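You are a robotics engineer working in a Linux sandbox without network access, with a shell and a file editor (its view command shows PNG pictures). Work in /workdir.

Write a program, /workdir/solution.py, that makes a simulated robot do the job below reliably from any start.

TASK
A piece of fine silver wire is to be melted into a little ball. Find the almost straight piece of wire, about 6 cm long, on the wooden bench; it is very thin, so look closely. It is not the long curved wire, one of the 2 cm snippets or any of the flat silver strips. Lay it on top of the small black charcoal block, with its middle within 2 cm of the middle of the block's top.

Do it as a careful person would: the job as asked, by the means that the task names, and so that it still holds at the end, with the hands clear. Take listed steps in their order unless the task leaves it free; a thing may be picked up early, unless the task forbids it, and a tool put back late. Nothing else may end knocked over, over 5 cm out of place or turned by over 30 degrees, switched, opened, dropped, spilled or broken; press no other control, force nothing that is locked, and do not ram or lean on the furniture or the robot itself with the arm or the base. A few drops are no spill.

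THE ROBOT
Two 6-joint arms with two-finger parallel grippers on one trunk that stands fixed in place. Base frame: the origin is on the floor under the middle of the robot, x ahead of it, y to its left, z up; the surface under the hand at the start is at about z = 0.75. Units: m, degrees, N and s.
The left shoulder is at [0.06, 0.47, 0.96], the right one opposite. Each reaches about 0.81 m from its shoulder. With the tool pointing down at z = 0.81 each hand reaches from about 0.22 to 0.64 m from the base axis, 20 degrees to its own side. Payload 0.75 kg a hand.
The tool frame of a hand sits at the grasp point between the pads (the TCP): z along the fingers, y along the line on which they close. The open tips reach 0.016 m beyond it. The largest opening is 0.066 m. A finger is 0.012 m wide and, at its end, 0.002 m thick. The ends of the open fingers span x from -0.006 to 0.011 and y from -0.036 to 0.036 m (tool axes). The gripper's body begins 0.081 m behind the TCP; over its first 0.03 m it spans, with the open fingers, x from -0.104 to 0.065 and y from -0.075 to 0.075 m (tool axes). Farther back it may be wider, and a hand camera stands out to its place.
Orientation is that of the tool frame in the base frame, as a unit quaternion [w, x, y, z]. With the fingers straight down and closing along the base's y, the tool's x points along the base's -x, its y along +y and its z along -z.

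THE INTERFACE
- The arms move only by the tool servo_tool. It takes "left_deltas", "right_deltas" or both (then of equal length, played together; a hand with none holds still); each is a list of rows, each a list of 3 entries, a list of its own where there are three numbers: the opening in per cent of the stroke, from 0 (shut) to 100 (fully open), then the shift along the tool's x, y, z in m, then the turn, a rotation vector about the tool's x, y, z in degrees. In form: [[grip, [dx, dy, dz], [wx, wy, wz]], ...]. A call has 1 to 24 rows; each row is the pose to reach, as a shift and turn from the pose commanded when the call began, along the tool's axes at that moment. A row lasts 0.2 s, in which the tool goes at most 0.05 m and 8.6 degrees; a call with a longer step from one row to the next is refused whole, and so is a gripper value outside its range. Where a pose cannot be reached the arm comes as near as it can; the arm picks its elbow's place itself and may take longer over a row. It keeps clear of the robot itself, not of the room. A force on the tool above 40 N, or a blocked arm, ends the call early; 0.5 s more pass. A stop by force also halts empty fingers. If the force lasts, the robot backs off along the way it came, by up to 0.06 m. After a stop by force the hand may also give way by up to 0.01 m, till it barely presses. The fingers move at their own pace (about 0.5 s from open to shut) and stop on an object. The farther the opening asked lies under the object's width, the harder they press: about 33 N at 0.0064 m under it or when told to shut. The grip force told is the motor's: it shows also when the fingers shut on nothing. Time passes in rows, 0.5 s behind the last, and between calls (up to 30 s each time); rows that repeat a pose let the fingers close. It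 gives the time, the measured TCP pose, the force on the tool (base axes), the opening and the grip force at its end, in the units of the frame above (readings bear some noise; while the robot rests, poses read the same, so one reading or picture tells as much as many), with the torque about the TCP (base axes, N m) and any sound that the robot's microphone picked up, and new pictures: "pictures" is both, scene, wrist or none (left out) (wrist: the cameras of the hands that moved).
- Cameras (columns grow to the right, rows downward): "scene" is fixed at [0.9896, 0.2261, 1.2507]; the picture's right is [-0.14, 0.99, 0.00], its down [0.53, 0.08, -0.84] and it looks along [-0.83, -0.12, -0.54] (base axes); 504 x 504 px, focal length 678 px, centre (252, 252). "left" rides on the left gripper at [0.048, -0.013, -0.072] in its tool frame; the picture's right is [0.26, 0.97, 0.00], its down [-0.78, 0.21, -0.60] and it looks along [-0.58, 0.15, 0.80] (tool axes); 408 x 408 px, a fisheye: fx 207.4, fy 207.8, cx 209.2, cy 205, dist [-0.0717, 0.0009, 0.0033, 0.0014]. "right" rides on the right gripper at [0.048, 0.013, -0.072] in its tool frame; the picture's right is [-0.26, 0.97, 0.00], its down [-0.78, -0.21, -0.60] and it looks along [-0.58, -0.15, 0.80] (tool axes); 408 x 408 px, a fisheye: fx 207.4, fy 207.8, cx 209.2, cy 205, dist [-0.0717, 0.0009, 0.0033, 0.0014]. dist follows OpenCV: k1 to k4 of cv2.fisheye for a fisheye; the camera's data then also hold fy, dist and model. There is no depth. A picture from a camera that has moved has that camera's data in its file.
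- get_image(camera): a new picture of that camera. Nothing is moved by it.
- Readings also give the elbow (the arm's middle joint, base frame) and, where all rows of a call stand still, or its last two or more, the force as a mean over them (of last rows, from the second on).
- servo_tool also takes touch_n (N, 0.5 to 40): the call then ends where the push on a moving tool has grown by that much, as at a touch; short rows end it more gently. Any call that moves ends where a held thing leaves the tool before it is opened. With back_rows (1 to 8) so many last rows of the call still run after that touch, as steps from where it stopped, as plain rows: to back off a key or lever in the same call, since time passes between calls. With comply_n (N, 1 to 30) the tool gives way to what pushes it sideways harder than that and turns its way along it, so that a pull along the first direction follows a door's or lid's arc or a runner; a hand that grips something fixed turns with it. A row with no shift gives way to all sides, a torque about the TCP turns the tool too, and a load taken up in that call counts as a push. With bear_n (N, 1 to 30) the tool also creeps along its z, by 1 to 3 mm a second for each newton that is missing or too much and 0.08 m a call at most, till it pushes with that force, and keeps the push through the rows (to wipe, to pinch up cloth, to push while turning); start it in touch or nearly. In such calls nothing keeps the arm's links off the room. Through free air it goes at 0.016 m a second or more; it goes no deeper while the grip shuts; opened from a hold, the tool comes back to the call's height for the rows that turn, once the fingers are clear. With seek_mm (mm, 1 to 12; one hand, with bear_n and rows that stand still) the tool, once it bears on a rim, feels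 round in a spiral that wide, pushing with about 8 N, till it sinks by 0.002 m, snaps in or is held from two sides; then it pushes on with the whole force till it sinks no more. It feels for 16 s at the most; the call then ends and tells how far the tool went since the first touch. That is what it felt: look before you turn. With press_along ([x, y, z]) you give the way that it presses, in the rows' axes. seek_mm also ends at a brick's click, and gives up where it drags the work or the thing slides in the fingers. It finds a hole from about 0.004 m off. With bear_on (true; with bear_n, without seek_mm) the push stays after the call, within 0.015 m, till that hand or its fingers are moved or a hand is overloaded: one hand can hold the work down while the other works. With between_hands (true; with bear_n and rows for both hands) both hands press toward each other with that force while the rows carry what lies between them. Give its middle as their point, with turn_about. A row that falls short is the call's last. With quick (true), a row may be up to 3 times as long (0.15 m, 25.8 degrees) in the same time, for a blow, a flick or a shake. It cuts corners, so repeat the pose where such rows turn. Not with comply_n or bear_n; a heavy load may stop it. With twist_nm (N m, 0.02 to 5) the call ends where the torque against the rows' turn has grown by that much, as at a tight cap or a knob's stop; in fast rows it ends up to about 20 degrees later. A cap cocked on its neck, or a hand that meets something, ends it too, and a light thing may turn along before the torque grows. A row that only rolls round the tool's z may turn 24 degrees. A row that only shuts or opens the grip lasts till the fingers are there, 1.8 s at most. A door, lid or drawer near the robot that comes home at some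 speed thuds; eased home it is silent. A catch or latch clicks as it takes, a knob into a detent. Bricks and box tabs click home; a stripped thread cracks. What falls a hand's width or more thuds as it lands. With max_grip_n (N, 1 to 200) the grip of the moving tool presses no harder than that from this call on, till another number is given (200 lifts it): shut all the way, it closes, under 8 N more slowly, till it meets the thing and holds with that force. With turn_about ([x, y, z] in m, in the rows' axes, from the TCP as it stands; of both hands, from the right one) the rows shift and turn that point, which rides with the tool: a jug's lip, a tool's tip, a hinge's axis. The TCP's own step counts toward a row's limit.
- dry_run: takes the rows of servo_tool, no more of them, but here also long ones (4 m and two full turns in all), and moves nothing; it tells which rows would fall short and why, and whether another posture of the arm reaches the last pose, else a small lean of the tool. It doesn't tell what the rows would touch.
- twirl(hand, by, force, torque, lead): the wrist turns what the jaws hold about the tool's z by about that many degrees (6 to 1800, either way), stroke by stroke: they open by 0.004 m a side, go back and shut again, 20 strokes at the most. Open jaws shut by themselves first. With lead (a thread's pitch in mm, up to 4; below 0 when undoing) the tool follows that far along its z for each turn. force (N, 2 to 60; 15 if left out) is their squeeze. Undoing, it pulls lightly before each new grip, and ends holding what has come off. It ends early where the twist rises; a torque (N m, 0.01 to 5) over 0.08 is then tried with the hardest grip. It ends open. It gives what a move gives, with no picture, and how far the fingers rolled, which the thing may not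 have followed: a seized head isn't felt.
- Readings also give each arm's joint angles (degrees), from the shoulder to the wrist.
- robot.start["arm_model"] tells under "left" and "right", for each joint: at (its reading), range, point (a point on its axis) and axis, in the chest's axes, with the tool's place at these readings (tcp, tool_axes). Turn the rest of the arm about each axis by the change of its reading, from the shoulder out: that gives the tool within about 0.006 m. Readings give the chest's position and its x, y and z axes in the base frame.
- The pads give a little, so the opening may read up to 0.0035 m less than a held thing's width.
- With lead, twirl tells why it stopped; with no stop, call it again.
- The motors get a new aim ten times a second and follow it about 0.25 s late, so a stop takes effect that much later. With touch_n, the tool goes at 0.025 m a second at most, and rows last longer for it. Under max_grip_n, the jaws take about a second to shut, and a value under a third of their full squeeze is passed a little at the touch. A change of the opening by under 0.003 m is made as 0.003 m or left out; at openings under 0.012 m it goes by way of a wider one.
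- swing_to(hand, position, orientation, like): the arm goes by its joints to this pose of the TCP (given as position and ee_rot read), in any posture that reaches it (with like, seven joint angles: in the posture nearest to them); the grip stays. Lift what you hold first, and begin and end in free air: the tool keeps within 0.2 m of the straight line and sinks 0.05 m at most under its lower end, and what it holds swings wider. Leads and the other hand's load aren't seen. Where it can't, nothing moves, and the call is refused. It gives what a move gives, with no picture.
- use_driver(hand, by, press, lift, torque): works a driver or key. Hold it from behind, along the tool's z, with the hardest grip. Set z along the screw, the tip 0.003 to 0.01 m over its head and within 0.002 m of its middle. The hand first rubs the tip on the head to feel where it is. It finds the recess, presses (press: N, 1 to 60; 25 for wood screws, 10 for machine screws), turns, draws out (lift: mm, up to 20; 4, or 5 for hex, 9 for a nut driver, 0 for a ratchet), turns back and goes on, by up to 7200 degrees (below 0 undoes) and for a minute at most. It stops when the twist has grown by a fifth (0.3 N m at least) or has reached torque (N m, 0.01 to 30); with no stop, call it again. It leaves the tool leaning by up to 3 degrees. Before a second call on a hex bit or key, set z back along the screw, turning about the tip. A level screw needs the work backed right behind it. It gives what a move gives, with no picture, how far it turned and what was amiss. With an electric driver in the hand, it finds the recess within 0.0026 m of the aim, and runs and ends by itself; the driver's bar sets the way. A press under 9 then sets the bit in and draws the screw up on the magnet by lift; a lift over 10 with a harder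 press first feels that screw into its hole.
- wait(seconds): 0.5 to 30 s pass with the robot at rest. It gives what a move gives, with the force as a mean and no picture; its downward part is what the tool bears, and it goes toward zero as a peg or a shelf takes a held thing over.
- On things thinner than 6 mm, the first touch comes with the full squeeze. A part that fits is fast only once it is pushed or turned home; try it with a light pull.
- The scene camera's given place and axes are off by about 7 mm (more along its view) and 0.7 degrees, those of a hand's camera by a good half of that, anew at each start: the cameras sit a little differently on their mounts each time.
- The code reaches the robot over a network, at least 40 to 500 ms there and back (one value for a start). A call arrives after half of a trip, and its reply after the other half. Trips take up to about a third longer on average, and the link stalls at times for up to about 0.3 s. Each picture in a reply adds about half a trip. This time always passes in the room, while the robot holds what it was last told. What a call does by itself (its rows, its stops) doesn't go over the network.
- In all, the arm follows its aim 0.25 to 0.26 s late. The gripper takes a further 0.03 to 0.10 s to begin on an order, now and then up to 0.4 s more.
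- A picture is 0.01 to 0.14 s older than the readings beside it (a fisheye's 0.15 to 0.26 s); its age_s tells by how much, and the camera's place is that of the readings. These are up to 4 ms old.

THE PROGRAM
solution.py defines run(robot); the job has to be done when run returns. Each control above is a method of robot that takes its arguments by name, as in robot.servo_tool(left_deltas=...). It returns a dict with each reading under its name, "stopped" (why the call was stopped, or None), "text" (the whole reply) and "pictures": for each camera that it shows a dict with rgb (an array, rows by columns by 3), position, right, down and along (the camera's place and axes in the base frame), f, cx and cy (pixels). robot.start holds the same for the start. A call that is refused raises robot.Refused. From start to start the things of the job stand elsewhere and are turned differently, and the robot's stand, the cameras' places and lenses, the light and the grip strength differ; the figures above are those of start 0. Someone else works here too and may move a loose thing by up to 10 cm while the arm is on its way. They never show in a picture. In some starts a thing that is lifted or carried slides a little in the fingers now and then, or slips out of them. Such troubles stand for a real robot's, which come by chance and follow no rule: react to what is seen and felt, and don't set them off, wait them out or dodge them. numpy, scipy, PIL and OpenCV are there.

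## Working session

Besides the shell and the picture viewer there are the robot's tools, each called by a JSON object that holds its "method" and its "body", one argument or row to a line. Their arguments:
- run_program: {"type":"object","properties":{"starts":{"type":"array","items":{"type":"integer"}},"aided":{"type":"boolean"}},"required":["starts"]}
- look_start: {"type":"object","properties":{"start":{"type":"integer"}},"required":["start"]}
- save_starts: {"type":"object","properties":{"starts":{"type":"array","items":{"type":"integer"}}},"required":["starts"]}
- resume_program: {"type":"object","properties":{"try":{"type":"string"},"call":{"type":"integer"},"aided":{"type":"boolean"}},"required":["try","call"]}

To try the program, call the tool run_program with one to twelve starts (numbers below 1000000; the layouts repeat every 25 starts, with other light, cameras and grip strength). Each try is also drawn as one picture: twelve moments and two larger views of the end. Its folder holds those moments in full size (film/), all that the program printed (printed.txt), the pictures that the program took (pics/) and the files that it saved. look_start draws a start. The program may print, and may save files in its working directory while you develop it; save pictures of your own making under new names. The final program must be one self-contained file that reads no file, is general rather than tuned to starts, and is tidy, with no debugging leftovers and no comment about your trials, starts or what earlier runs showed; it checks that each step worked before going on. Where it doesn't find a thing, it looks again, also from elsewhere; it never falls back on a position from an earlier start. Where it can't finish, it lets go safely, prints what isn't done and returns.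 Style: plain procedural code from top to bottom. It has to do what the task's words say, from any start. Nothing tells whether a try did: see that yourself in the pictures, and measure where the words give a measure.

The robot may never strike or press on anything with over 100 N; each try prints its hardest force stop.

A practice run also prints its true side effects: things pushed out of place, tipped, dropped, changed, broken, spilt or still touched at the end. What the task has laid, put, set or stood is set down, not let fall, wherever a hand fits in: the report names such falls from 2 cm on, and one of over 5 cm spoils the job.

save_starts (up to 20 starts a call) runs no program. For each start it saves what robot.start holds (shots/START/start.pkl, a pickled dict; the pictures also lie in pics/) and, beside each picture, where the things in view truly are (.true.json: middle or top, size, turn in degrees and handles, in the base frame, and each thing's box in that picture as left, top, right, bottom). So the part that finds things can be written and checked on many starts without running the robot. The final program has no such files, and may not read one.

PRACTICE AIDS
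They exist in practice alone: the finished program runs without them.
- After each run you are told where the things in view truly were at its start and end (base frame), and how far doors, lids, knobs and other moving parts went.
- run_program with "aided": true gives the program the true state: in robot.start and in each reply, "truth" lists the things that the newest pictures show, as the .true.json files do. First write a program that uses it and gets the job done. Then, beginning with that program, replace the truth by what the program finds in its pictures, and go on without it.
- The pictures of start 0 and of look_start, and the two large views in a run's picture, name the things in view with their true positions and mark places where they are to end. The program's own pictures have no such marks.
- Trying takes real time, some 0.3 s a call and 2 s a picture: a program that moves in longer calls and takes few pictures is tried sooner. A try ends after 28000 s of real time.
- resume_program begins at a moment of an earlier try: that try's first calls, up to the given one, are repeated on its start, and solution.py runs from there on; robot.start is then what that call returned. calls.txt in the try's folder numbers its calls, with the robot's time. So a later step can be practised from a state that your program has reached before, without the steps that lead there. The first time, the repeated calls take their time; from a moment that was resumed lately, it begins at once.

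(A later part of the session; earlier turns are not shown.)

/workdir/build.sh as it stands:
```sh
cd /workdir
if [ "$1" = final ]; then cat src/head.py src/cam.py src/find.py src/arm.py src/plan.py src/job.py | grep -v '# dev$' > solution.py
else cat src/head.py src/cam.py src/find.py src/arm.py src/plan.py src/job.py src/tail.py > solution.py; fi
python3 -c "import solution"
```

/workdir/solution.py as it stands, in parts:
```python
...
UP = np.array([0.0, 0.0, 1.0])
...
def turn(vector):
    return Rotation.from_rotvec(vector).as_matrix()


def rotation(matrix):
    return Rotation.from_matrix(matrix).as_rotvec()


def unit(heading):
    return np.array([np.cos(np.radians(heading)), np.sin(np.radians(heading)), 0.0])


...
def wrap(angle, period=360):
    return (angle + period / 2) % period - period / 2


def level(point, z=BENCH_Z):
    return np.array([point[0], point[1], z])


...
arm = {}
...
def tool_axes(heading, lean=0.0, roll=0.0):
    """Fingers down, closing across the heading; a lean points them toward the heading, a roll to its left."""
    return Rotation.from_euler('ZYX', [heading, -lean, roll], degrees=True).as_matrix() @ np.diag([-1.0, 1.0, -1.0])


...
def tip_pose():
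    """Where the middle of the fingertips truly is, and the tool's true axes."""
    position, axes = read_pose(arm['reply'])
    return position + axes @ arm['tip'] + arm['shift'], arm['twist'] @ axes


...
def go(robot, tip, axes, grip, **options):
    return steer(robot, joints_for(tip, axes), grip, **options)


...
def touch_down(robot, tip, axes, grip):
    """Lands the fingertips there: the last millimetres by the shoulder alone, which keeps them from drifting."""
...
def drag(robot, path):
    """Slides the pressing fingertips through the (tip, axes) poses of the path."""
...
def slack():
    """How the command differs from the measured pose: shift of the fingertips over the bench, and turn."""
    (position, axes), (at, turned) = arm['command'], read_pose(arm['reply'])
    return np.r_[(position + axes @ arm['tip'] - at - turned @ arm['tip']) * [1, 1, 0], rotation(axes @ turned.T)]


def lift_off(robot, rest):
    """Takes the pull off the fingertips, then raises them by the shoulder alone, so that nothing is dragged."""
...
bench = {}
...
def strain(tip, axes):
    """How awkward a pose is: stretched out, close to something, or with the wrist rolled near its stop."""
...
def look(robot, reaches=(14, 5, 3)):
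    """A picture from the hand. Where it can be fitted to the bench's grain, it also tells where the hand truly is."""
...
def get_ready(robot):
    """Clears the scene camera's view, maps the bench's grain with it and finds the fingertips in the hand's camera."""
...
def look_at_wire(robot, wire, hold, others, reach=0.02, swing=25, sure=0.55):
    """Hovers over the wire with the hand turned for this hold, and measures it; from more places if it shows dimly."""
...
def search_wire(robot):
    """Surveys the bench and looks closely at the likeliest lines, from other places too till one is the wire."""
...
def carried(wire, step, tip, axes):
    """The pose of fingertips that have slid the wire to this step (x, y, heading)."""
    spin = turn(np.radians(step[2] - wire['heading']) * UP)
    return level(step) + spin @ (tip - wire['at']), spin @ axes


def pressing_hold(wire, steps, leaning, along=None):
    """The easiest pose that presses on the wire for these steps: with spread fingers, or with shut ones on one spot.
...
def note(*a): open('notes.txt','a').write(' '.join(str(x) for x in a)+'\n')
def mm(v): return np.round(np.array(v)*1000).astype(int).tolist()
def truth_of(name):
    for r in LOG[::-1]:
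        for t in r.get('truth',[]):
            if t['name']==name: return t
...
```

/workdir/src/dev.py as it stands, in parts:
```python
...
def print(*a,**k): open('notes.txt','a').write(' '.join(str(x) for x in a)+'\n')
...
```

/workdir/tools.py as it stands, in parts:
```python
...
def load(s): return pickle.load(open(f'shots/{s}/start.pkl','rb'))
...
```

```bash
cd /workdir; cat src/tail.py lab.py; ls runs | tail -30; ls runs/052_start58
```

```text
import pickle, time
LOG=[]
def note(*a): open('notes.txt','a').write(' '.join(str(x) for x in a)+'\n')
def mm(v): return np.round(np.array(v)*1000).astype(int).tolist()
def truth_of(name):
    for r in LOG[::-1]:
        for t in r.get('truth',[]):
            if t['name']==name: return t
def wire_truth():
    t=truth_of('short silver wire')
    return (mm(t['centre']),t.get('yaw'),t.get('tilt')) if t else None
def block_truth():
    t=truth_of('charcoal block')
    return mm(t['centre']) if t else None
class Spy:
    def __init__(s,robot): s.r=robot; s.start=robot.start; s.Refused=robot.Refused; LOG.append(robot.start)
    def __getattr__(s,n):
        def f(**k):
            r=getattr(s.r,n)(**k); LOG.append(r)
            if r.get('stopped'): note('STOPPED',len(LOG)-1,r['stopped'][:70])
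            return r
        return f
real_run=run
def run(robot):
    try: real_run(Spy(robot))
    finally:
        pickle.dump(LOG,open('log.pkl','wb'))
import pickle,numpy as np,cv2,time,glob,sys
for f in ('head','cam','find'): exec(open(f'src/{f}.py').read())
from tools import sheet,save
def views_of(run):
    L=pickle.load(open(f'runs/{run}/log.pkl','rb')); out=[]
    T={}
    for r in L:
        for t in r.get('truth',[]): T.setdefault(t['name'],t)
    scene=make_view([r for r in L[1:] if 'scene' in r.get('pictures',{})][0]['pictures']['scene'])
    for r in L:
        if 'view' in r:
            v=make_view(r['pictures']['left']); v['raw']=(v['at'],v['axes']); p,R,g,t=r['pose']; v['clear']=clear_of_fingers(v,p+R@t,R,g); v.update(r['view']); v['pose']=r.get('pose'); out.append(v)
    return scene,out,T
def ortho(v,img=None,z=0.75,box=np.s_[20:480,130:560]):
    return sample(v,v['rgb'] if img is None else img,MAP[box]+[0,0,z-0.75],cv2.INTER_CUBIC)[::-1,::-1]
for f in ('arm','plan'): exec(open(f'src/{f}.py').read())
def set_arm(run):
    r=pickle.load(open(f'runs/{run}/log.pkl','rb'))[0]
    arm.update(model=r['arm_model']['left'],chest=np.array(r['chest position']),shift=np.zeros(3),twist=np.eye(3),tip=np.array([0.004,0,0.015]))
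def draw_plan(wire,route,box=np.s_[30:430,150:530]):
    im=(np.dstack([bench['things'],bench['things'],np.maximum(bench['thick'],0.35*must_lean(MAP))])*255).astype('u1').copy()
    px=lambda p:(int(round((p[1]+.25)*1000)),int(round((p[0]-.2)*1000)))
    for x,y,h,c,_ in route[::4]:
        p=level([x,y]); cv2.line(im,px(p-.029*unit(h)),px(p+.029*unit(h)),(0,200,0) if c<15 else (255,0,0),1)
    return im[box][::-1,::-1]
def note(*a): pass
exec(open('src/job.py').read())
def load_run(run):
    L=pickle.load(open(f'runs/{run}/log.pkl','rb'))
    fs=sorted(glob.glob(f'runs/{run}/bench*.pkl'),key=lambda f:int(f.split('bench')[-1][:-4]))
    bench.update(pickle.load(open(fs[0],'rb')) if fs else {}); set_arm(run)
    return L
def view_at(L,i):
    r=L[i]; v=make_view(r['pictures']['left']); p,R,g,t=r['pose']; v['clear']=clear_of_fingers(v,p+R@t,R,g); v.update(r['view']); return v
def looks(L): return [i for i,r in enumerate(L) if 'view' in r]
def wtruth(r):
    w=[t for t in r.get('truth',[]) if t['name']=='short silver wire']
    return w[0] if w else None
046_start10
046_start12
046_start4
046_start5
046_start6
047_start10
048_start10
049_start10
050_start0
050_start10
050_start11
050_start12
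050_start32
050_start8
050_start9
051_start0
051_start11
051_start31
051_start33
051_start34
051_start37
051_start8
051_start9
052_start30
052_start34
052_start35
052_start58
052_start59
052_start8
052_start9
bench46.pkl
calls.txt
film
film.png
log.pkl
notes.txt
pics
printed.txt
solution.py
```

```bash
cd /workdir; wc -l exp*.py src/exp*.py; for f in exp9 exp12 exp15 exp18 exp21 exp24 exp28; do echo "== $f"; head -c 900 $f.py; done; cat src/exp_res.py src/exp_tilt.py
```

```text
   24 exp1.py
   42 exp10.py
   43 exp11.py
   46 exp12.py
   50 exp13.py
   62 exp14.py
   59 exp15.py
   95 exp16.py
   22 exp17.py
   18 exp18.py
   57 exp19.py
   31 exp2.py
   21 exp20.py
   12 exp21.py
   22 exp22.py
   14 exp23.py
   22 exp24.py
   19 exp25.py
   27 exp26.py
   26 exp27.py
   26 exp28.py
   26 exp3.py
   36 exp4.py
   11 exp5.py
   48 exp6.py
    6 exp7.py
   16 exp8.py
    9 exp9.py
   91 exp_common.py
   51 exp_h.py
   80 exp_j.py
   30 exp_k.py
   33 src/exp_grip.py
   20 src/exp_res.py
   20 src/exp_span.py
   25 src/exp_tilt.py
 1240 total
== exp9
def trial(robot):
    S['r']=robot.start
    def g(grip,hold=0,**kw):
        t=S['r']['clock']; r=shift_by(robot,Z3,Z3,grip,hold=hold,**kw); return (r['left_finger_gap'],r['left_finger_force'],round(r['clock']-t,1))
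    for pre in (8,9,10,11,12,13,14,15,16,18,21):
        out=[]
        for f,hold in ((1,0),(1,3),(4,0),(4,3),(4,3),(7,0),(12,0),(12,3)):
            a=g(pre,hold=1); b=g(0,hold=hold,max_grip_n=f); out.append('%.1f/%4.1f/%.1f'%(b[0]*1000,b[1],b[2]))
        print('%2d %.1f'%(pre,a[0]*1000),' '.join(out))
== exp12
def st(r):
    w=wire_truth(r)
    return '%.1f/%.1f z%.1f Fz%.0f'%(r['left_finger_gap']*1000,r['left_finger_force'],r['left_position'][2]*1000-750,r['left_contact_force'][2])+(' w%d t%d'%(round(w[0][0][2]*1000-750),w[0][2]) if w else ' none')
def touch(robot,grip,press):
    for k in range(4):
        z=S['r']['left_position'][2]; r=shift_by(robot,Z3,Z3,grip,hold=5,bear_n=press)
        if z-r['left_position'][2]<0.00025 and r['left_contact_force'][2]>5: break
    return r
def trial(robot):
    begin(robot)
    r=toward(robot,[0.42,0.05,0.93],tool_axes(-45,10),100,hold=3,pictures='wrist'); t=find_tips(r); S['tip']=t[0]; look('survey')
    S['tip']=S['tip']-[0.0055,0,0]
    off=None
    key=tuple(truth_of('charcoal block')['centre'][:2])
    for c_ in CASES.get(key,CASES[0]):
        force,press,level,roll,shut=[c_.get(k,d) for k,d in (('force',3),('press',1),('level',0),('roll',0),('shu== exp15
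import json
def st(r):
    w=wire_truth(r)
    return [round(r['left_finger_gap']*1000,1),r['left_finger_force'],round(r['left_position'][2]*1000-750,1),round(r['left_contact_force'][2]),round(w[0][0][2]*1000-750) if w else None,w[0][2] if w else None]
def down(): return list(read_pose(S['r'])[1].T@[0,0,-1.])
def touch(robot,grip,press):
    for k in range(4):
        z=S['r']['left_position'][2]; r=shift_by(robot,Z3,Z3,grip,hold=5,bear_n=press,press_along=down())
        if z-r['left_position'][2]<0.00025 and r['left_contact_force'][2]>5: break
    return r
def note(**a): open('res.txt','a').write(json.dumps(a,default=float)+'\n')
def print(*a,**k): open('notes.txt','a').write(' '.join(str(x) for x in a)+'\n')
GRIP={12:18,8:12,6:9,4:6,2:3}
def trial(robot):
    begin(robot)
    rng=np.random.default_rng(int(S['scene']['rgb'].sum())+SEED)
    r=toward(robot,[0.42,0.05,0.93],tool_axes(-45== exp18
def down(): return list(read_pose(S['r'])[1].T@[0,0,-1.])
def touch(robot,grip,press):
    for k in range(5):
        z=S['r']['left_position'][2]; r=shift_by(robot,Z3,Z3,grip,hold=5,bear_n=press,press_along=down())
        if z-r['left_position'][2]<0.00015 and r['left_contact_force'][2]>5: break
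    return r
def trial(robot):
    begin(robot)
    r=toward(robot,[0.42,0.05,0.93],tool_axes(-45,10),100,hold=3,pictures='wrist'); t=find_tips(r); S['tip']=t[0]-[0.005,0,0]; print('tips',t); look('survey')
    g=np.array([0.33,0.12,0.75])
    for hd,leans,rolls in ((20,(-30,-20,-12,-8,-5,-3,-1.5,0,1.5,3,5,8,12,20,30),(0,)),(-70,(0,),(-20,-12,-6,-3,0,3,6,12,20))):
      for lean in leans:
        for roll in rolls:
          R=tool_axes(hd,lean,roll)
          settle(robot,g+[0,0,0.012+abs(lean)*0.0001],R,3,step=0.01,tol=0.003,ztol=0.003,atol=0.7,n=4)
          if lean==leans[0] and roll==rolls== exp21
def trial(robot):
    jbegin(robot)
    np.set_printoptions(suppress=True,linewidth=200,precision=2)
    print('model vs read',joints()-np.array(robot.start['left_joint angles'])[JOINTS])
    for at in ([0.38,0.2,0.87],[0.45,0.08,0.87]):
        q0=ik(np.array(at),tool_axes(-66),S['qc']); jmove(robot,q0,50,hold=3)
        print('AT',q0,joints()-q0)
        for j in range(6):
            out=[]; 
            for d in (4,3.5,3,2.5,2,1,0,-2,-1.5,-1,0):
                q=q0.copy(); q[j]+=d; jmove(robot,q,50,hold=1); out.append(joints()-q0)
            out=np.array(out); print(j,out[:,j],'others',np.ptp(out,axis=0))
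== exp24
def trial(robot):
    rng=start_up(robot)
    for n in range(TRIES):
        w=locate(robot)
        if w is None: return
        case=choose(rng,n,w['tilt']>90); at,hd,s=w['at'],w['heading'],w['side']
        e=np.sign(case['end']); psi=s*e*case['psi']; G0,G1=case['G']; h=hd+psi; R=tool_axes(h)
        g=at-s*(G0*0.00033+0.001)*unit(h+90)+e*case['at']/1000*unit(hd); g[2]=0.751+S.get('dz',0)
        jsettle(robot,g,R,G0,up=1.6,tol=0.002,step=0.01); snap(robot,'low')
        jsettle(robot,g,R,G0,up=0.55,step=0.005)
        q=S['qc'].copy(); q[1]=aim(g,R)[1]+S['sag'][1]+BAND[1]/2+case['press']
        r=jmove(robot,q,G0,step=0.004,hold=2); out=dict(case=case,tilt=w['tilt'],side=s,land=st(r),off=offs(g,R,hd,s))
        z=tip_now()[0][2]; S['dz']=z-0.751
        r=jmove(robot,q,G1,hold=0); out['roll']=st(r)
        end=at+case['end']/1000*unit(hd)-s*0.0006*unit(hd+90); end[2]=z-0.0005
      == exp28
def trial(robot):
    rng=start_up(robot); c,yaw,_=wire_state(); at=c; hd=yaw+23.5; first=True; pred=None
    FAR=False; home=np.array([0.33,-0.05,0.75]); rad=lambda p:np.linalg.norm((p-arm['shift']-shoulder_place())[:2])
    for k in range(COUNT):
        lean=0 if not FAR else rng.choice([12,20,28]); G=GAP if not FAR else 0
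        R=tool_axes(hd+90,lean,hd)
        if first: go(robot,at+[0,0,0.06],R,G)
        go(robot,at+[0,0,0.022]+0.018*unit(hd+90)-unit(-62)*max(rad(at+0.018*unit(hd+90))-0.585,0),R,G); v=look(robot)
        w=wire_candidates(v,at,0.06,1,hd+np.arange(-40,41,2.))[0]
        w=dict(wire_candidates(v,w['at'],0.045,1,w['heading']+np.arange(-3,3.1,1.))[0]); first=False
        if pred is not None: print('    wire-pred %s dyaw %.0f score %.2f t%d'%(mm([(w['at']-at)@unit(hd),(w['at']-at)@unit(hd+90)]),w['heading']-hd,w['score'],wire_state()[2]))
        if w['score']<0.25 
def real_run(robot):
    Z=[0,0,0]
    def do(g,n=1,**k):
        r=robot.servo_tool(left_deltas=[[g,Z,Z]]*n,**k)
        return '%.1f/%.0f'%(r['left_finger_gap']*1000,r['left_finger_force'])
    for f in (2,3,4,6,7.5,10,14):
        out=[]
        for k in range(8):
            do(18,max_grip_n=200); out.append(do(0,max_grip_n=f))
        note('limit',f,*out)
    for k in range(5):
        do(18,max_grip_n=200); note('rise',*[do(0,max_grip_n=f) for f in (4,4,5,6,7,8,10,12,14,16,20,25,200,20,12,6,3)])
    for k in range(3):
        do(18,max_grip_n=200); note('steps',*[do(g,max_grip_n=6) for g in (9,4,0,0)])
    for g in (0.9,1.0,1.1,1.3,1.6,2):
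        out=[]
        for k in range(4):
            do(18,max_grip_n=200); out.append(do(g))
        note('ask',g,*out)

def experiment(robot):
    global PRESS
    get_ready(robot)
    wire=search_wire(robot)
    home=level([bench['edge']['at'][0]+0.066,wire['at'][1]-0.01])
    V=[(0,6),(1.5,6),(-1.5,6),(0,14),(0,2),(3,6),(-3,6),(0,6),(1.5,6),(-1.5,6),(0,14),(0,2),(0,22),(0,22)]
    for k,(tilt,PRESS) in enumerate(V):
        hold=pressing_hold(wire,False)
        wire=look_at_wire(robot,wire,hold,bench['things'],0.025,40)
        if wire['score']<0.3: note('GX lost'); return
        d=18*(-1 if wrap(wire['heading']+45,180)>0 else 1)
        hold=pressing_hold(wire,False,turning=d)
        if np.linalg.norm(rotation(hold['axes'] @ tip_pose()[1].T))>0.5: wire=look_at_wire(robot,wire,hold,bench['things']); hold=pressing_hold(wire,False,turning=d)
        hold['axes']=hold['axes']@turn([np.radians(tilt),0,0])
        m=home-wire['at']; m*=min(1,0.006/np.linalg.norm(m))
        hold['steps']=[np.r_[(wire['at']+m*s)[:2],wire['heading']+d*s] for s in (.33,.66,1)]
        t0=truth_of('short silver wire'); w0=wire
        wire=slide(robot,wire,hold); t1=truth_of('short silver wire')
        H=lambda t:t['yaw']+(23.5 if t['tilt']<90 else -23.5)
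        e=(np.array(t1['centre'])-t0['centre']-wire['at']+w0['at'])
        note('GX tilt',tilt,'press',PRESS,'turn',d,'%.2f'%(wrap(H(t1)-H(t0),180)/(wire['heading']-w0['heading']+1e-6)),'flip' if (t0['tilt']<90)!=(t1['tilt']<90) else '','err tool xy',mm(hold['axes'].T@e)[:2])
job_run=real_run
def real_run(robot):
    (experiment if np.allclose(robot.start['left_position'][:2],SIG,atol=0.002) else job_run)(robot)
```

```bash
cd /workdir; grep -il -E 'cage|push|sweep|plough' exp*.py src/exp*.py; cat exp25.py | cut -c1-220; cat exp26.py | cut -c1-200 | head -24; python3 - <<'E'
import pickle
L=pickle.load(open('runs/052_start58/log.pkl','rb'))
print([t for t in L[60]['truth'] if 'short' in t['name']])
print(L[60]['text'][:900])
E
```

```text
exp14.py
exp15.py
exp16.py
def wire_state():
    t=truth_of('short silver wire'); return np.array(t['centre'],float),t['yaw'],t['tilt']
def trial(robot):
    rng=start_up(robot)
    w=locate(robot); at,hd,s=w['at'],w['heading'],w['side']
    h=hd+90
    for G,press in CASES:
        w=locate(robot); at,hd,s=w['at'],w['heading'],w['side']; h=hd+90; R=tool_axes(h)
        g=at+s*0.001*unit(hd+90); g[2]=0.751
        jsettle(robot,g+[0,0,0.012],R,G,tol=0.002,step=0.01); snap(robot,'low')
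        jsettle(robot,g+[0,0,0.004],R,G,tol=0.002,step=0.005)
        r=touch(robot,G,press); print('G',G,'press',press,'land',st(r),offs(g,R,hd,s))
        for a,b,c in [(-15,0,0),(-15,0,0),(15,0,0),(15,0,0),(0,-12,0),(0,-12,0),(0,12,0),(0,12,0),(0,0,25),(0,0,-25)]:
            t0,R0=tip_now(); c0,y0,_=wire_state()
            W=np.radians([0,0,c]); arm=read_pose(S['r'])[1]@S['tip']
            r=shift_by(robot,(a*unit(hd)+b*s*unit(hd+90))/1000+arm-turn(W)@arm,W,G,step=0.003,hold=2,bear_n=press,press_along=down())
            t1,R1=tip_now(); c1,y1,tl=wire_state(); f=lambda d:'%.0f,%.0f'%(1000*d@unit(hd),1000*s*d@unit(hd+90))
            print('  ',(a,b,c),'tip',f(t1-t0),'%.0f'%Rotation.from_matrix(R1@R0.T).as_rotvec(degrees=True)[2],'wire',f(c1-c0),y1-y0,'t',tl,'z',st(r)[2],'F',np.round(r['left_contact_force']).tolist())
        r=shift_by(robot,[0,0,0.04],Z3,G,step=0.01); S['qc']=joints()-S['sag']*0-E1*1.5
def wire_state():
    t=truth_of('short silver wire'); return np.array(t['centre'],float),t['yaw'],t['tilt']
def trial(robot):
    rng=start_up(robot); home=None
    for G,press,step in CASES:
        w=locate(robot)
        if w is None: return
        at,hd,s=w['at'],w['heading'],w['side']; h=hd+90; R=tool_axes(h)
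        if home is None: home=np.array([0.325,at[1]-0.01,0.75])+[S['off'][0],0,0]
        g=at+s*0.0008*unit(hd+90); g[2]=0.751
        jsettle(robot,g+[0,0,0.012],R,G,tol=0.002,step=0.01); snap(robot,'low')
        jsettle(robot,g+[0,0,0.004],R,G,tol=0.002,step=0.005)
        r=touch(robot,G,press); print('G',G,'press',press,'step',step,'land',st(r),offs(g,R,hd,s))
        c00,y00,_=wire_state(); t00,R00=tip_now()
        for a,b in [(30,0),(-30,0),(30,0),(0,-20),(0,20),(0,-20),(0,0)]:
            t0,R0=tip_now(); c0,y0,_=wire_state()
            goal=home+(a*unit(-66)+b*unit(24))/1000; d=goal-t0; d[2]=0
            d*=min(1,21*step/np.linalg.norm(d))
            r=shift_by(robot,d,Z3,G,step=step,hold=2,bear_n=press,press_along=down())
            t1,R1=tip_now(); c1,y1,tl=wire_state(); f=lambda d:'%.0f,%.0f'%(1000*d@unit(hd),1000*s*d@unit(hd+90))
            e=Rotation.from_matrix(R1@R.T).as_rotvec(degrees=True)
            print('  cmd',f(d),'tip',f(t1-t0),'rot %.1f %.1f %.1f'%(e@unit(hd),e@unit(hd+90),e[2]),'slip',f(c1-c00-t1+t00),y1-y00,'t',tl,'z',st(r)[2],'F',np.round(r['left_contact_force']).astype(int).
            if c1[2]<0.74: return
            if abs((c1-c00-t1+t00)@unit(hd+90))>0.004: break
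[{'name': 'short silver wire', 'centre': [0.518, 0.154, 0.75], 'size': [0.054, 0.024, 0.001], 'yaw': -91.0, 'tilt': 0, 'foot_top_z': [0.75, 0.751]}, {'name': 'short silver offcut', 'centre': [0.394, 0.228, 0.75], 'size': [0.028, 0.007, 0.0], 'yaw': -90.0, 'tilt': 0, 'foot_top_z': [0.75, 0.75]}]
clock: 101.3
left_position: [0.522, 0.1562, 0.7927]
left_ee_rot: [0.017, 0.133, 0.991, 0.024]
left_contact_force: [7.2, -5.2, -7.1]
left_torque: [-0.03, 0.02, 0.04]
left_finger_gap: 0.034
left_finger_force: 0.1
left_joint angles: [35.3, 52.7, 0.0, 57.2, -3.5, 69.7, 21.2]
left_elbow: [0.2842, 0.311, 1.0939]
right_position: [0.3, -0.3784, 1.0487]
right_ee_rot: [-0.004, 0.0, 1.0, 0.003]
right_contact_force: [1.5, 0.2, 0.6]
right_torque: [0.03, 0.04, -0.03]
right_finger_gap: 0.066
right_finger_force: 0.0
right_joint angles: [20.5, -19.0, 0.0, 111.8, 0.4, 87.6, 20.5]
right_elbow: [0.0207, -0.485, 1.2629]
left joints allow a turn about the tool's z of: [190.0, -150.0]
chest position: [0.0001, 0.0002, 0.96]
chest axes: [[1.0, 0.0, 0.0], [0.0, 1.0, 0.0], [0.0, 0.0, 1.0]]
```

```bash
cd /workdir; grep -i -n -E 'cage|push|sweep|plough' exp14.py exp15.py exp16.py | cut -c1-260; cat ed.py; cat src/exp_span.py | head -5; python3 -c "
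import pickle
for s in ('052_start58','052_start8','052_start9','050_start32','052_start30','052_start35','051_start33'):
    L=pickle.load(open(f'runs/{s}/log.pkl','rb')); print(s,L[0]['left_position'],L[0]['pictures']['scene']['position'],len(L))"
```

```text
exp14.py:38:        if case.get('push'):
exp14.py:39:            for k,d in enumerate(case['push']):
exp14.py:43:            note('PUSH',case,' | '.join(out))
exp15.py:38:        if wide!=pre: r=shift_by(robot,Z3,Z3,pre,hold=2); r=touch(robot,pre,1); out['cage']=st(r)
exp16.py:61:    snap(robot,'pushed')
def sub(f,a,b):
    s=open(f'/workdir/src/{f}.py').read(); assert s.count(a)==1,(f,a,s.count(a)); open(f'/workdir/src/{f}.py','w').write(s.replace(a,b))

def real_run(robot):
    global SPREAD,SPAN
    get_ready(robot)
    wire=search_wire(robot)
052_start58 [0.4526, 0.3311, 0.9613] [ 0.7655 -0.2496  1.4271] 576
052_start8 [0.3632, 0.2661, 1.0476] [ 0.8611 -0.2813  1.2944] 306
052_start9 [0.4251, 0.2675, 1.0172] [0.7675 0.4815 1.3346] 643
050_start32 [0.3694, 0.4288, 1.0034] [1.1527 0.2957 1.5584] 297
052_start30 [0.3917, 0.256, 1.0403] [0.8959 0.364  1.2588] 162
052_start35 [0.4362, 0.3634, 1.0281] [ 0.8631 -0.1036  1.2993] 164
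051_start33 [0.3861, 0.259, 1.01] [ 0.5945 -0.2618  1.459 ] 248
```

```bash
cd /workdir; cat > src/exp_cage.py <<'E'

def tilt_seen(robot):
    keep=arm['twist'],arm['shift']; t0,A0=tip_pose(); v=look(robot); t1,A1=tip_pose(); arm['twist'],arm['shift']=keep
    f=lambda A,t:'lv%.1f pt%.1f z%.1f'%(np.degrees(A[2,1]),np.degrees(A[2,0]),t[2]*1000-750)
    return '[%s > %s]'%(f(A0,t0),f(A1,t1) if v['fitted'] else '-')
def H(t): return t['yaw']+(23.5 if t['tilt']<90 else -23.5)
def real_run(robot):
    get_ready(robot)
    wire=search_wire(robot); home=wire['at'].copy(); h0=wire['heading']
    for k,mode in enumerate(['span','span',7,7,4,4,'span','span',7,7,4,4]):
        def mk(wire):
            if mode=='span': return pressing_hold(wire,[],False)
            c=[tool_axes(wire['heading']+a) for a in (0,180)]
            return dict(tip=wire['at']+0.001*UP,axes=min(c,key=lambda A:strain(wire['at'],A)),grip=mode,steps=[])
        hold=mk(wire)
        wire=look_at_wire(robot,wire,dict(hold,steps=[]),bench['things'],0.025,45)
        if wire['score']<0.3: note('GX lost'); return
        hold=mk(wire)
        if np.linalg.norm(rotation(hold['axes'] @ tip_pose()[1].T))>0.5: wire=look_at_wire(robot,wire,dict(hold,steps=[]),bench['things']); hold=mk(wire)
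        d=28*(-1 if wrap(wire['heading']-h0+12,180)>0 else 1)
        m=home-wire['at']+0.004*(-1)**k*unit(wire['heading']+90); m*=min(1,0.008/np.linalg.norm(m))
        steps=[np.r_[(wire['at']+m*s)[:2],wire['heading']+d*s] for s in (.33,.66,1)]
        t0=truth_of('short silver wire'); w0=wire
        go(robot,hold['tip']+0.01*UP,hold['axes'],hold['grip'],hold=2)
        landed=touch_down(robot,hold['tip'],hold['axes'],hold['grip'])
        rest,(tip,axes)=slack(),tip_pose(); a=tilt_seen(robot); gap=arm['reply']['left_finger_gap']
        off=mm([(tip - hold['tip']) @ unit(wire['heading']), (tip - hold['tip']) @ unit(wire['heading'] + 90)])
        drag(robot,[carried(wire,s,tip,hold['axes']) for s in steps]); b=tilt_seen(robot)
        end,turned=tip_pose(); spin=rotation(turned@axes.T)[2]
        wire=dict(wire,at=level(end+turn(spin*UP)@(wire['at']-tip)),heading=wire['heading']+np.degrees(spin))
        lift_off(robot,rest); t1=truth_of('short silver wire')
        e=(np.array(t1['centre'])-t0['centre']-wire['at']+w0['at'])
        note('GX',mode,landed,off,'%.1f'%(gap*1000),'turn %d %.2f'%(np.degrees(spin),wrap(H(t1)-H(t0),180)/(np.degrees(spin)+1e-6)),'flip' if (t0['tilt']<90)!=(t1['tilt']<90) else '','err',mm([e@unit(wire['heading']),e@unit(wire['heading']+90)]),a,b)
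        wire['heading']=w0['heading']+wrap(H(t1)-H(t0),180); wire['at']=level(w0['at']+np.array(t1['centre'])-t0['centre'])
E
sh build.sh; cat src/exp_cage.py >> solution.py; python3 -c "import solution"
```

```text
(no output)
```

{"method": "run_program", "body": {
  "starts": [58,32,8,2],
  "aided": true
}}

```text
start 58: the program ran to its end; ended at 210 s after 137 calls; force stops 0; side effects: wire short on the floor; picture: runs/053_start58/film.png
truly, at the start (base frame, m): short silver wire middle [0.518, 0.154, 0.75], turned -90.0 degrees; charcoal block middle [0.606, 0.094, 0.76], turned -169.0 degrees; third hand jaw middle [0.58, 0.339, 0.826], turned to -0.0 degrees (shut 0.0, open 10.0); third hand arm middle [0.59, 0.301, 0.818], turned to 0.0 degrees (shut -25.0, open 50.0); soldering block middle [0.409, 0.456, 0.786], turned -69.0 degrees; third hand swivel middle [0.61, 0.271, 0.818], turned to 0.0 degrees (shut -80.0, open 80.0); brass tweezers arm middle [0.439, 0.227, 0.755], turned to -0.0 degrees (shut 0.0, open 4.0); soldering board middle [0.451, 0.465, 0.771], turned -90.0 degrees; brass tweezers middle [0.44, 0.221, 0.755], turned 46.0 degrees; short silver offcut middle [0.394, 0.228, 0.75], turned -90.0 degrees; long silver offcut middle [0.38, 0.231, 0.75], turned -90.0 degrees; third long silver wire bend middle [0.394, 0.0, 0.75], turned to -0.0 degrees (shut 0.0, open 80.0); wire rack middle [0.443, 0.476, 0.757], turned -90.0 degrees; third hand stand middle [0.611, 0.272, 0.781], turned -90.0 degrees; silver star plate middle [0.487, 0.176, 0.75], turned -90.0 degrees; soldering pick middle [0.434, 0.177, 0.754], turned 43.0 degrees
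truly, at the end (base frame, m): charcoal block middle [0.606, 0.094, 0.76], turned -169.0 degrees; white stone middle [0.49, 0.169, 0.751], turned -90.0 degrees; pink stone middle [0.489, 0.175, 0.752], turned -90.0 degrees; silver star plate middle [0.487, 0.176, 0.75], turned -90.0 degrees; white stone middle [0.49, 0.18, 0.751], turned -90.0 degrees; red stone middle [0.475, 0.114, 0.752], turned -60.0 degrees; opal stone middle [0.468, 0.148, 0.751], turned -90.0 degrees; green stone middle [0.467, 0.151, 0.751], turned -90.0 degrees; opal stone middle [0.468, 0.137, 0.751], turned -90.0 degrees; silver star plate middle [0.47, 0.115, 0.75], turned -90.0 degrees; purple stone middle [0.466, 0.142, 0.752], turned -90.0 degrees; silver star plate middle [0.464, 0.143, 0.75], turned -90.0 degrees; white stone middle [0.47, 0.113, 0.751], turned -90.0 degrees; thin silver offcut middle [0.447, 0.086, 0.75], turned -90.0 degrees; third hand stand middle [0.611, 0.272, 0.781], turned -90.0 degrees; third hand swivel middle [0.61, 0.271, 0.818], turned to 0.0 degrees (shut -80.0, open 80.0)
truly, parts that move: third hand jaw turns from 0 (shut) to 10 (open) degrees: -0 at the start, -0 to -0 on the way, -0 at the end; third hand arm turns from -25 (shut) to 50 (open) degrees: 0 at the start, 0 to 0 on the way, 0 at the end; third hand swivel turns from -80 (shut) to 80 (open) degrees: 0 at the start, 0 to 0 on the way, 0 at the end; brass tweezers arm turns from 0 (shut) to 4 (open) degrees: -0 at the start, -0 to -0 on the way, -0 at the end; third long silver wire bend turns from 0 (shut) to 80 (open) degrees: -0 at the start, -0 to -0 on the way, -0 at the end; torch igniter button slides from 0 (shut) to 5 (open) mm: -0 at the start, -0 to -0 on the way, -0 at the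 end; fourth silver bezel strip bend turns from 0 (shut) to 80 (open) degrees: 0 at the start, 0 to 0 on the way, 0 at the end; torch gas knob turns from 0 (shut) to 120 (open) degrees: 0 at the start, 0 to 0 on the way, 0 at the end

start 32: the program ran to its end; ended at 361 s after 216 calls; force stops 0; side effects: none; picture: runs/053_start32/film.png
truly, at the start (base frame, m): charcoal block middle [0.495, 0.158, 0.76], turned 25.0 degrees; soldering block middle [0.409, 0.556, 0.786], turned -69.0 degrees; long silver offcut middle [0.38, 0.331, 0.75], turned -90.0 degrees; third hand jaw middle [0.58, 0.439, 0.826], turned to -0.0 degrees (shut 0.0, open 10.0); brass tweezers arm middle [0.439, 0.327, 0.755], turned to -0.0 degrees (shut 0.0, open 4.0); soldering board middle [0.451, 0.565, 0.771], turned -90.0 degrees; brass tweezers middle [0.44, 0.321, 0.755], turned 46.0 degrees; silver bezel strip middle [0.328, 0.304, 0.751], turned -90.0 degrees; third hand arm middle [0.59, 0.401, 0.818], turned to 0.0 degrees (shut -25.0, open 50.0); first silver bezel strip bend middle [0.336, 0.286, 0.75], turned to 0.0 degrees (shut 0.0, open 80.0); wire rack middle [0.443, 0.576, 0.757], turned -90.0 degrees; second silver bezel strip bend middle [0.345, 0.27, 0.75], turned to 0.0 degrees (shut 0.0, open 80.0); soldering pick middle [0.434, 0.277, 0.754], turned 43.0 degrees; clear pot middle [0.332, 0.643, 0.789], turned -90.0 degrees; third silver bezel strip bend middle [0.352, 0.254, 0.751], turned to 0.0 degrees (shut 0.0, open 80.0); third hand swivel middle [0.61, 0.371, 0.818], turned to 0.0 degrees (shut -80.0, open 80.0)
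truly, at the end (base frame, m): short silver wire middle [0.329, 0.202, 0.75], turned -62.0 degrees; charcoal block middle [0.495, 0.158, 0.76], turned 25.0 degrees; fourth silver bezel strip bend middle [0.358, 0.241, 0.752], turned to 0.0 degrees (shut 0.0, open 80.0); third silver bezel strip bend middle [0.352, 0.254, 0.751], turned to 0.0 degrees (shut 0.0, open 80.0); long silver wire middle [0.403, 0.196, 0.75], turned -90.0 degrees; second silver bezel strip bend middle [0.345, 0.27, 0.75], turned to 0.0 degrees (shut 0.0, open 80.0); first silver bezel strip bend middle [0.336, 0.286, 0.75], turned to 0.0 degrees (shut 0.0, open 80.0); soldering pick middle [0.434, 0.277, 0.754], turned 43.0 degrees; thin silver offcut middle [0.447, 0.186, 0.75], turned -90.0 degrees; silver star plate middle [0.47, 0.215, 0.75], turned -90.0 degrees; purple stone middle [0.466, 0.242, 0.752], turned -90.0 degrees; silver star plate middle [0.464, 0.243, 0.75], turned -90.0 degrees; red stone middle [0.475, 0.214, 0.752], turned -60.0 degrees; long silver offcut middle [0.38, 0.331, 0.75], turned -90.0 degrees; brass tweezers middle [0.44, 0.321, 0.755], turned 46.0 degrees; brass tweezers arm middle [0.439, 0.327, 0.755], turned to -0.0 degrees (shut 0.0, open 4.0)
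truly, parts that move: third hand jaw turns from 0 (shut) to 10 (open) degrees: -0 at the start, -0 to -0 on the way, -0 at the end; brass tweezers arm turns from 0 (shut) to 4 (open) degrees: -0 at the start, -0 to -0 on the way, -0 at the end; third hand arm turns from -25 (shut) to 50 (open) degrees: 0 at the start, 0 to 0 on the way, 0 at the end; first silver bezel strip bend turns from 0 (shut) to 80 (open) degrees: 0 at the start, 0 to 0 on the way, 0 at the end; second silver bezel strip bend turns from 0 (shut) to 80 (open) degrees: 0 at the start, 0 to 0 on the way, 0 at the end; third silver bezel strip bend turns from 0 (shut) to 80 (open) degrees: 0 at the start, 0 to 0 on the way, 0 at the end; third hand swivel turns from -80 (shut) to 80 (open) degrees: 0 at the start, 0 to 0 on the way, 0 at the end; torch igniter button slides from 0 (shut) to 5 (open) mm: -0 at the start, -0 to -0 on the way, -0 at the end

start 8: the program ran to its end; ended at 347 s after 218 calls; force stops 1, the hardest at 40 N; side effects: none; picture: runs/053_start8/film.png
truly, at the start (base frame, m): short silver wire middle [0.518, 0.155, 0.75], turned -90.0 degrees; charcoal block middle [0.606, 0.094, 0.76], turned -169.0 degrees; torch igniter button middle [0.585, -0.075, 0.897], slid to -0.0 (shut 0.0, open 0.005); torch gas knob middle [0.585, -0.1, 0.875], turned to 0.0 degrees (shut 0.0, open 120.0); butane blowtorch middle [0.585, -0.059, 0.821], turned -90.0 degrees; thin silver offcut middle [0.447, 0.086, 0.75], turned -90.0 degrees; long silver offcut middle [0.38, 0.231, 0.75], turned -90.0 degrees; short silver offcut middle [0.394, 0.228, 0.75], turned -90.0 degrees; silver bezel strip middle [0.328, 0.204, 0.751], turned -90.0 degrees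; brass tweezers arm middle [0.439, 0.227, 0.755], turned to -0.0 degrees (shut 0.0, open 4.0); brass tweezers middle [0.44, 0.221, 0.755], turned 46.0 degrees; first silver bezel strip bend middle [0.336, 0.186, 0.75], turned to 0.0 degrees (shut 0.0, open 80.0); narrow silver ring middle [0.515, -0.18, 0.756], turned -90.0 degrees; second silver bezel strip bend middle [0.345, 0.17, 0.75], turned to 0.0 degrees (shut 0.0, open 80.0); fourth silver bezel strip bend middle [0.358, 0.141, 0.752], turned to 0.0 degrees (shut 0.0, open 80.0); soldering pick middle [0.434, 0.177, 0.754], turned 43.0 degrees
truly, at the end (base frame, m): short silver wire middle [0.508, 0.155, 0.75], turned -58.0 degrees; charcoal block middle [0.606, 0.094, 0.76], turned -169.0 degrees; pink stone middle [0.489, 0.175, 0.752], turned -90.0 degrees; silver star plate middle [0.486, 0.176, 0.75], turned -90.0 degrees; purple stone middle [0.466, 0.143, 0.752], turned -90.0 degrees; silver star plate middle [0.464, 0.144, 0.75], turned -90.0 degrees; red stone middle [0.475, 0.114, 0.752], turned -60.0 degrees; silver star plate middle [0.47, 0.115, 0.75], turned -90.0 degrees; thin silver offcut middle [0.447, 0.086, 0.75], turned -90.0 degrees; soldering pick middle [0.434, 0.177, 0.754], turned 43.0 degrees; brass tweezers middle [0.44, 0.221, 0.755], turned 46.0 degrees; brass tweezers arm middle [0.439, 0.227, 0.755], turned to -0.0 degrees (shut 0.0, open 4.0); long silver wire middle [0.403, 0.096, 0.75], turned -90.0 degrees; first long silver wire bend middle [0.417, 0.064, 0.75], turned to -0.0 degrees (shut 0.0, open 80.0); short silver offcut middle [0.394, 0.228, 0.75], turned -90.0 degrees; third hand stand middle [0.61, 0.272, 0.781], turned -90.0 degrees
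truly, parts that move: torch igniter button slides from 0 (shut) to 5 (open) mm: -0 at the start, -0 to -0 on the way, -0 at the end; torch gas knob turns from 0 (shut) to 120 (open) degrees: 0 at the start, 0 to 0 on the way, 0 at the end; brass tweezers arm turns from 0 (shut) to 4 (open) degrees: -0 at the start, -0 to -0 on the way, -0 at the end; first silver bezel strip bend turns from 0 (shut) to 80 (open) degrees: 0 at the start, 0 to 0 on the way, 0 at the end; second silver bezel strip bend turns from 0 (shut) to 80 (open) degrees: 0 at the start, 0 to 0 on the way, 0 at the end; fourth silver bezel strip bend turns from 0 (shut) to 80 (open) degrees: 0 at the start, 0 to 0 on the way, 0 at the end; third silver bezel strip bend turns from 0 (shut) to 80 (open) degrees: 0 at the start, 0 to 0 on the way, 0 at the end; third hand jaw turns from 0 (shut) to 10 (open) degrees: -0 at the start, -0 to -0 on the way, -0 at the end

start 2: the program ran to its end; ended at 389 s after 220 calls; force stops 0; side effects: none; picture: runs/053_start2/film.png
truly, at the start (base frame, m): short silver wire middle [0.354, 0.12, 0.75], turned -90.0 degrees; charcoal block middle [0.488, 0.017, 0.76], turned -32.0 degrees; third hand jaw middle [0.58, 0.339, 0.826], turned to -0.0 degrees (shut 0.0, open 10.0); third hand arm middle [0.59, 0.301, 0.818], turned to 0.0 degrees (shut -25.0, open 50.0); third hand swivel middle [0.61, 0.271, 0.818], turned to 0.0 degrees (shut -80.0, open 80.0); brass tweezers arm middle [0.439, 0.227, 0.755], turned to -0.0 degrees (shut 0.0, open 4.0); brass tweezers middle [0.44, 0.221, 0.755], turned 46.0 degrees; soldering block middle [0.409, 0.456, 0.786], turned -69.0 degrees; short silver offcut middle [0.394, 0.228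, 0.75], turned -90.0 degrees; long silver offcut middle [0.38, 0.231, 0.75], turned -90.0 degrees; soldering board middle [0.451, 0.465, 0.771], turned -90.0 degrees; third hand stand middle [0.611, 0.272, 0.781], turned -90.0 degrees; silver star plate middle [0.487, 0.176, 0.75], turned -90.0 degrees; torch igniter button middle [0.585, -0.075, 0.897], slid to -0.0 (shut 0.0, open 0.005); soldering pick middle [0.434, 0.177, 0.754], turned 43.0 degrees; wire rack middle [0.443, 0.476, 0.757], turned -90.0 degrees
truly, at the end (base frame, m): short silver wire middle [0.352, 0.115, 0.75], turned -84.0 degrees; charcoal block middle [0.488, 0.017, 0.76], turned -32.0 degrees; fourth silver bezel strip bend middle [0.365, 0.145, 0.752], turned to 0.0 degrees (shut 0.0, open 80.0); third silver bezel strip bend middle [0.356, 0.157, 0.751], turned to 0.0 degrees (shut 0.0, open 80.0); second silver bezel strip bend middle [0.346, 0.17, 0.75], turned to 0.0 degrees (shut 0.0, open 80.0); first silver bezel strip bend middle [0.334, 0.185, 0.75], turned to 0.0 degrees (shut 0.0, open 80.0); soldering pick middle [0.434, 0.177, 0.754], turned 43.0 degrees; silver bezel strip middle [0.322, 0.2, 0.751], turned -78.0 degrees; thin silver offcut middle [0.447, 0.086, 0.75], turned -90.0 degrees; silver star plate middle [0.464, 0.143, 0.75], turned -90.0 degrees; silver star plate middle [0.47, 0.115, 0.75], turned -90.0 degrees; long silver offcut middle [0.38, 0.231, 0.75], turned -90.0 degrees; brass tweezers middle [0.44, 0.221, 0.755], turned 46.0 degrees; short silver offcut middle [0.394, 0.228, 0.75], turned -90.0 degrees; brass tweezers arm middle [0.439, 0.227, 0.755], turned to -0.0 degrees (shut 0.0, open 4.0); silver star plate middle [0.487, 0.176, 0.75], turned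 -90.0 degrees
truly, parts that move: third hand jaw turns from 0 (shut) to 10 (open) degrees: -0 at the start, -0 to -0 on the way, -0 at the end; third hand arm turns from -25 (shut) to 50 (open) degrees: 0 at the start, 0 to 0 on the way, 0 at the end; third hand swivel turns from -80 (shut) to 80 (open) degrees: 0 at the start, 0 to 0 on the way, 0 at the end; brass tweezers arm turns from 0 (shut) to 4 (open) degrees: -0 at the start, -0 to -0 on the way, -0 at the end; torch igniter button slides from 0 (shut) to 5 (open) mm: -0 at the start, -0 to -0 on the way, -0 at the end; second long silver wire bend turns from 0 (shut) to 80 (open) degrees: -0 at the start, -0 to -0 on the way, -0 at the end; first long silver wire bend turns from 0 (shut) to 80 (open) degrees: -0 at the start, -0 to -0 on the way, -0 at the end; third long silver wire bend turns from 0 (shut) to 80 (open) degrees: -0 at the start, -0 to -0 on the way, -0 at the end
```

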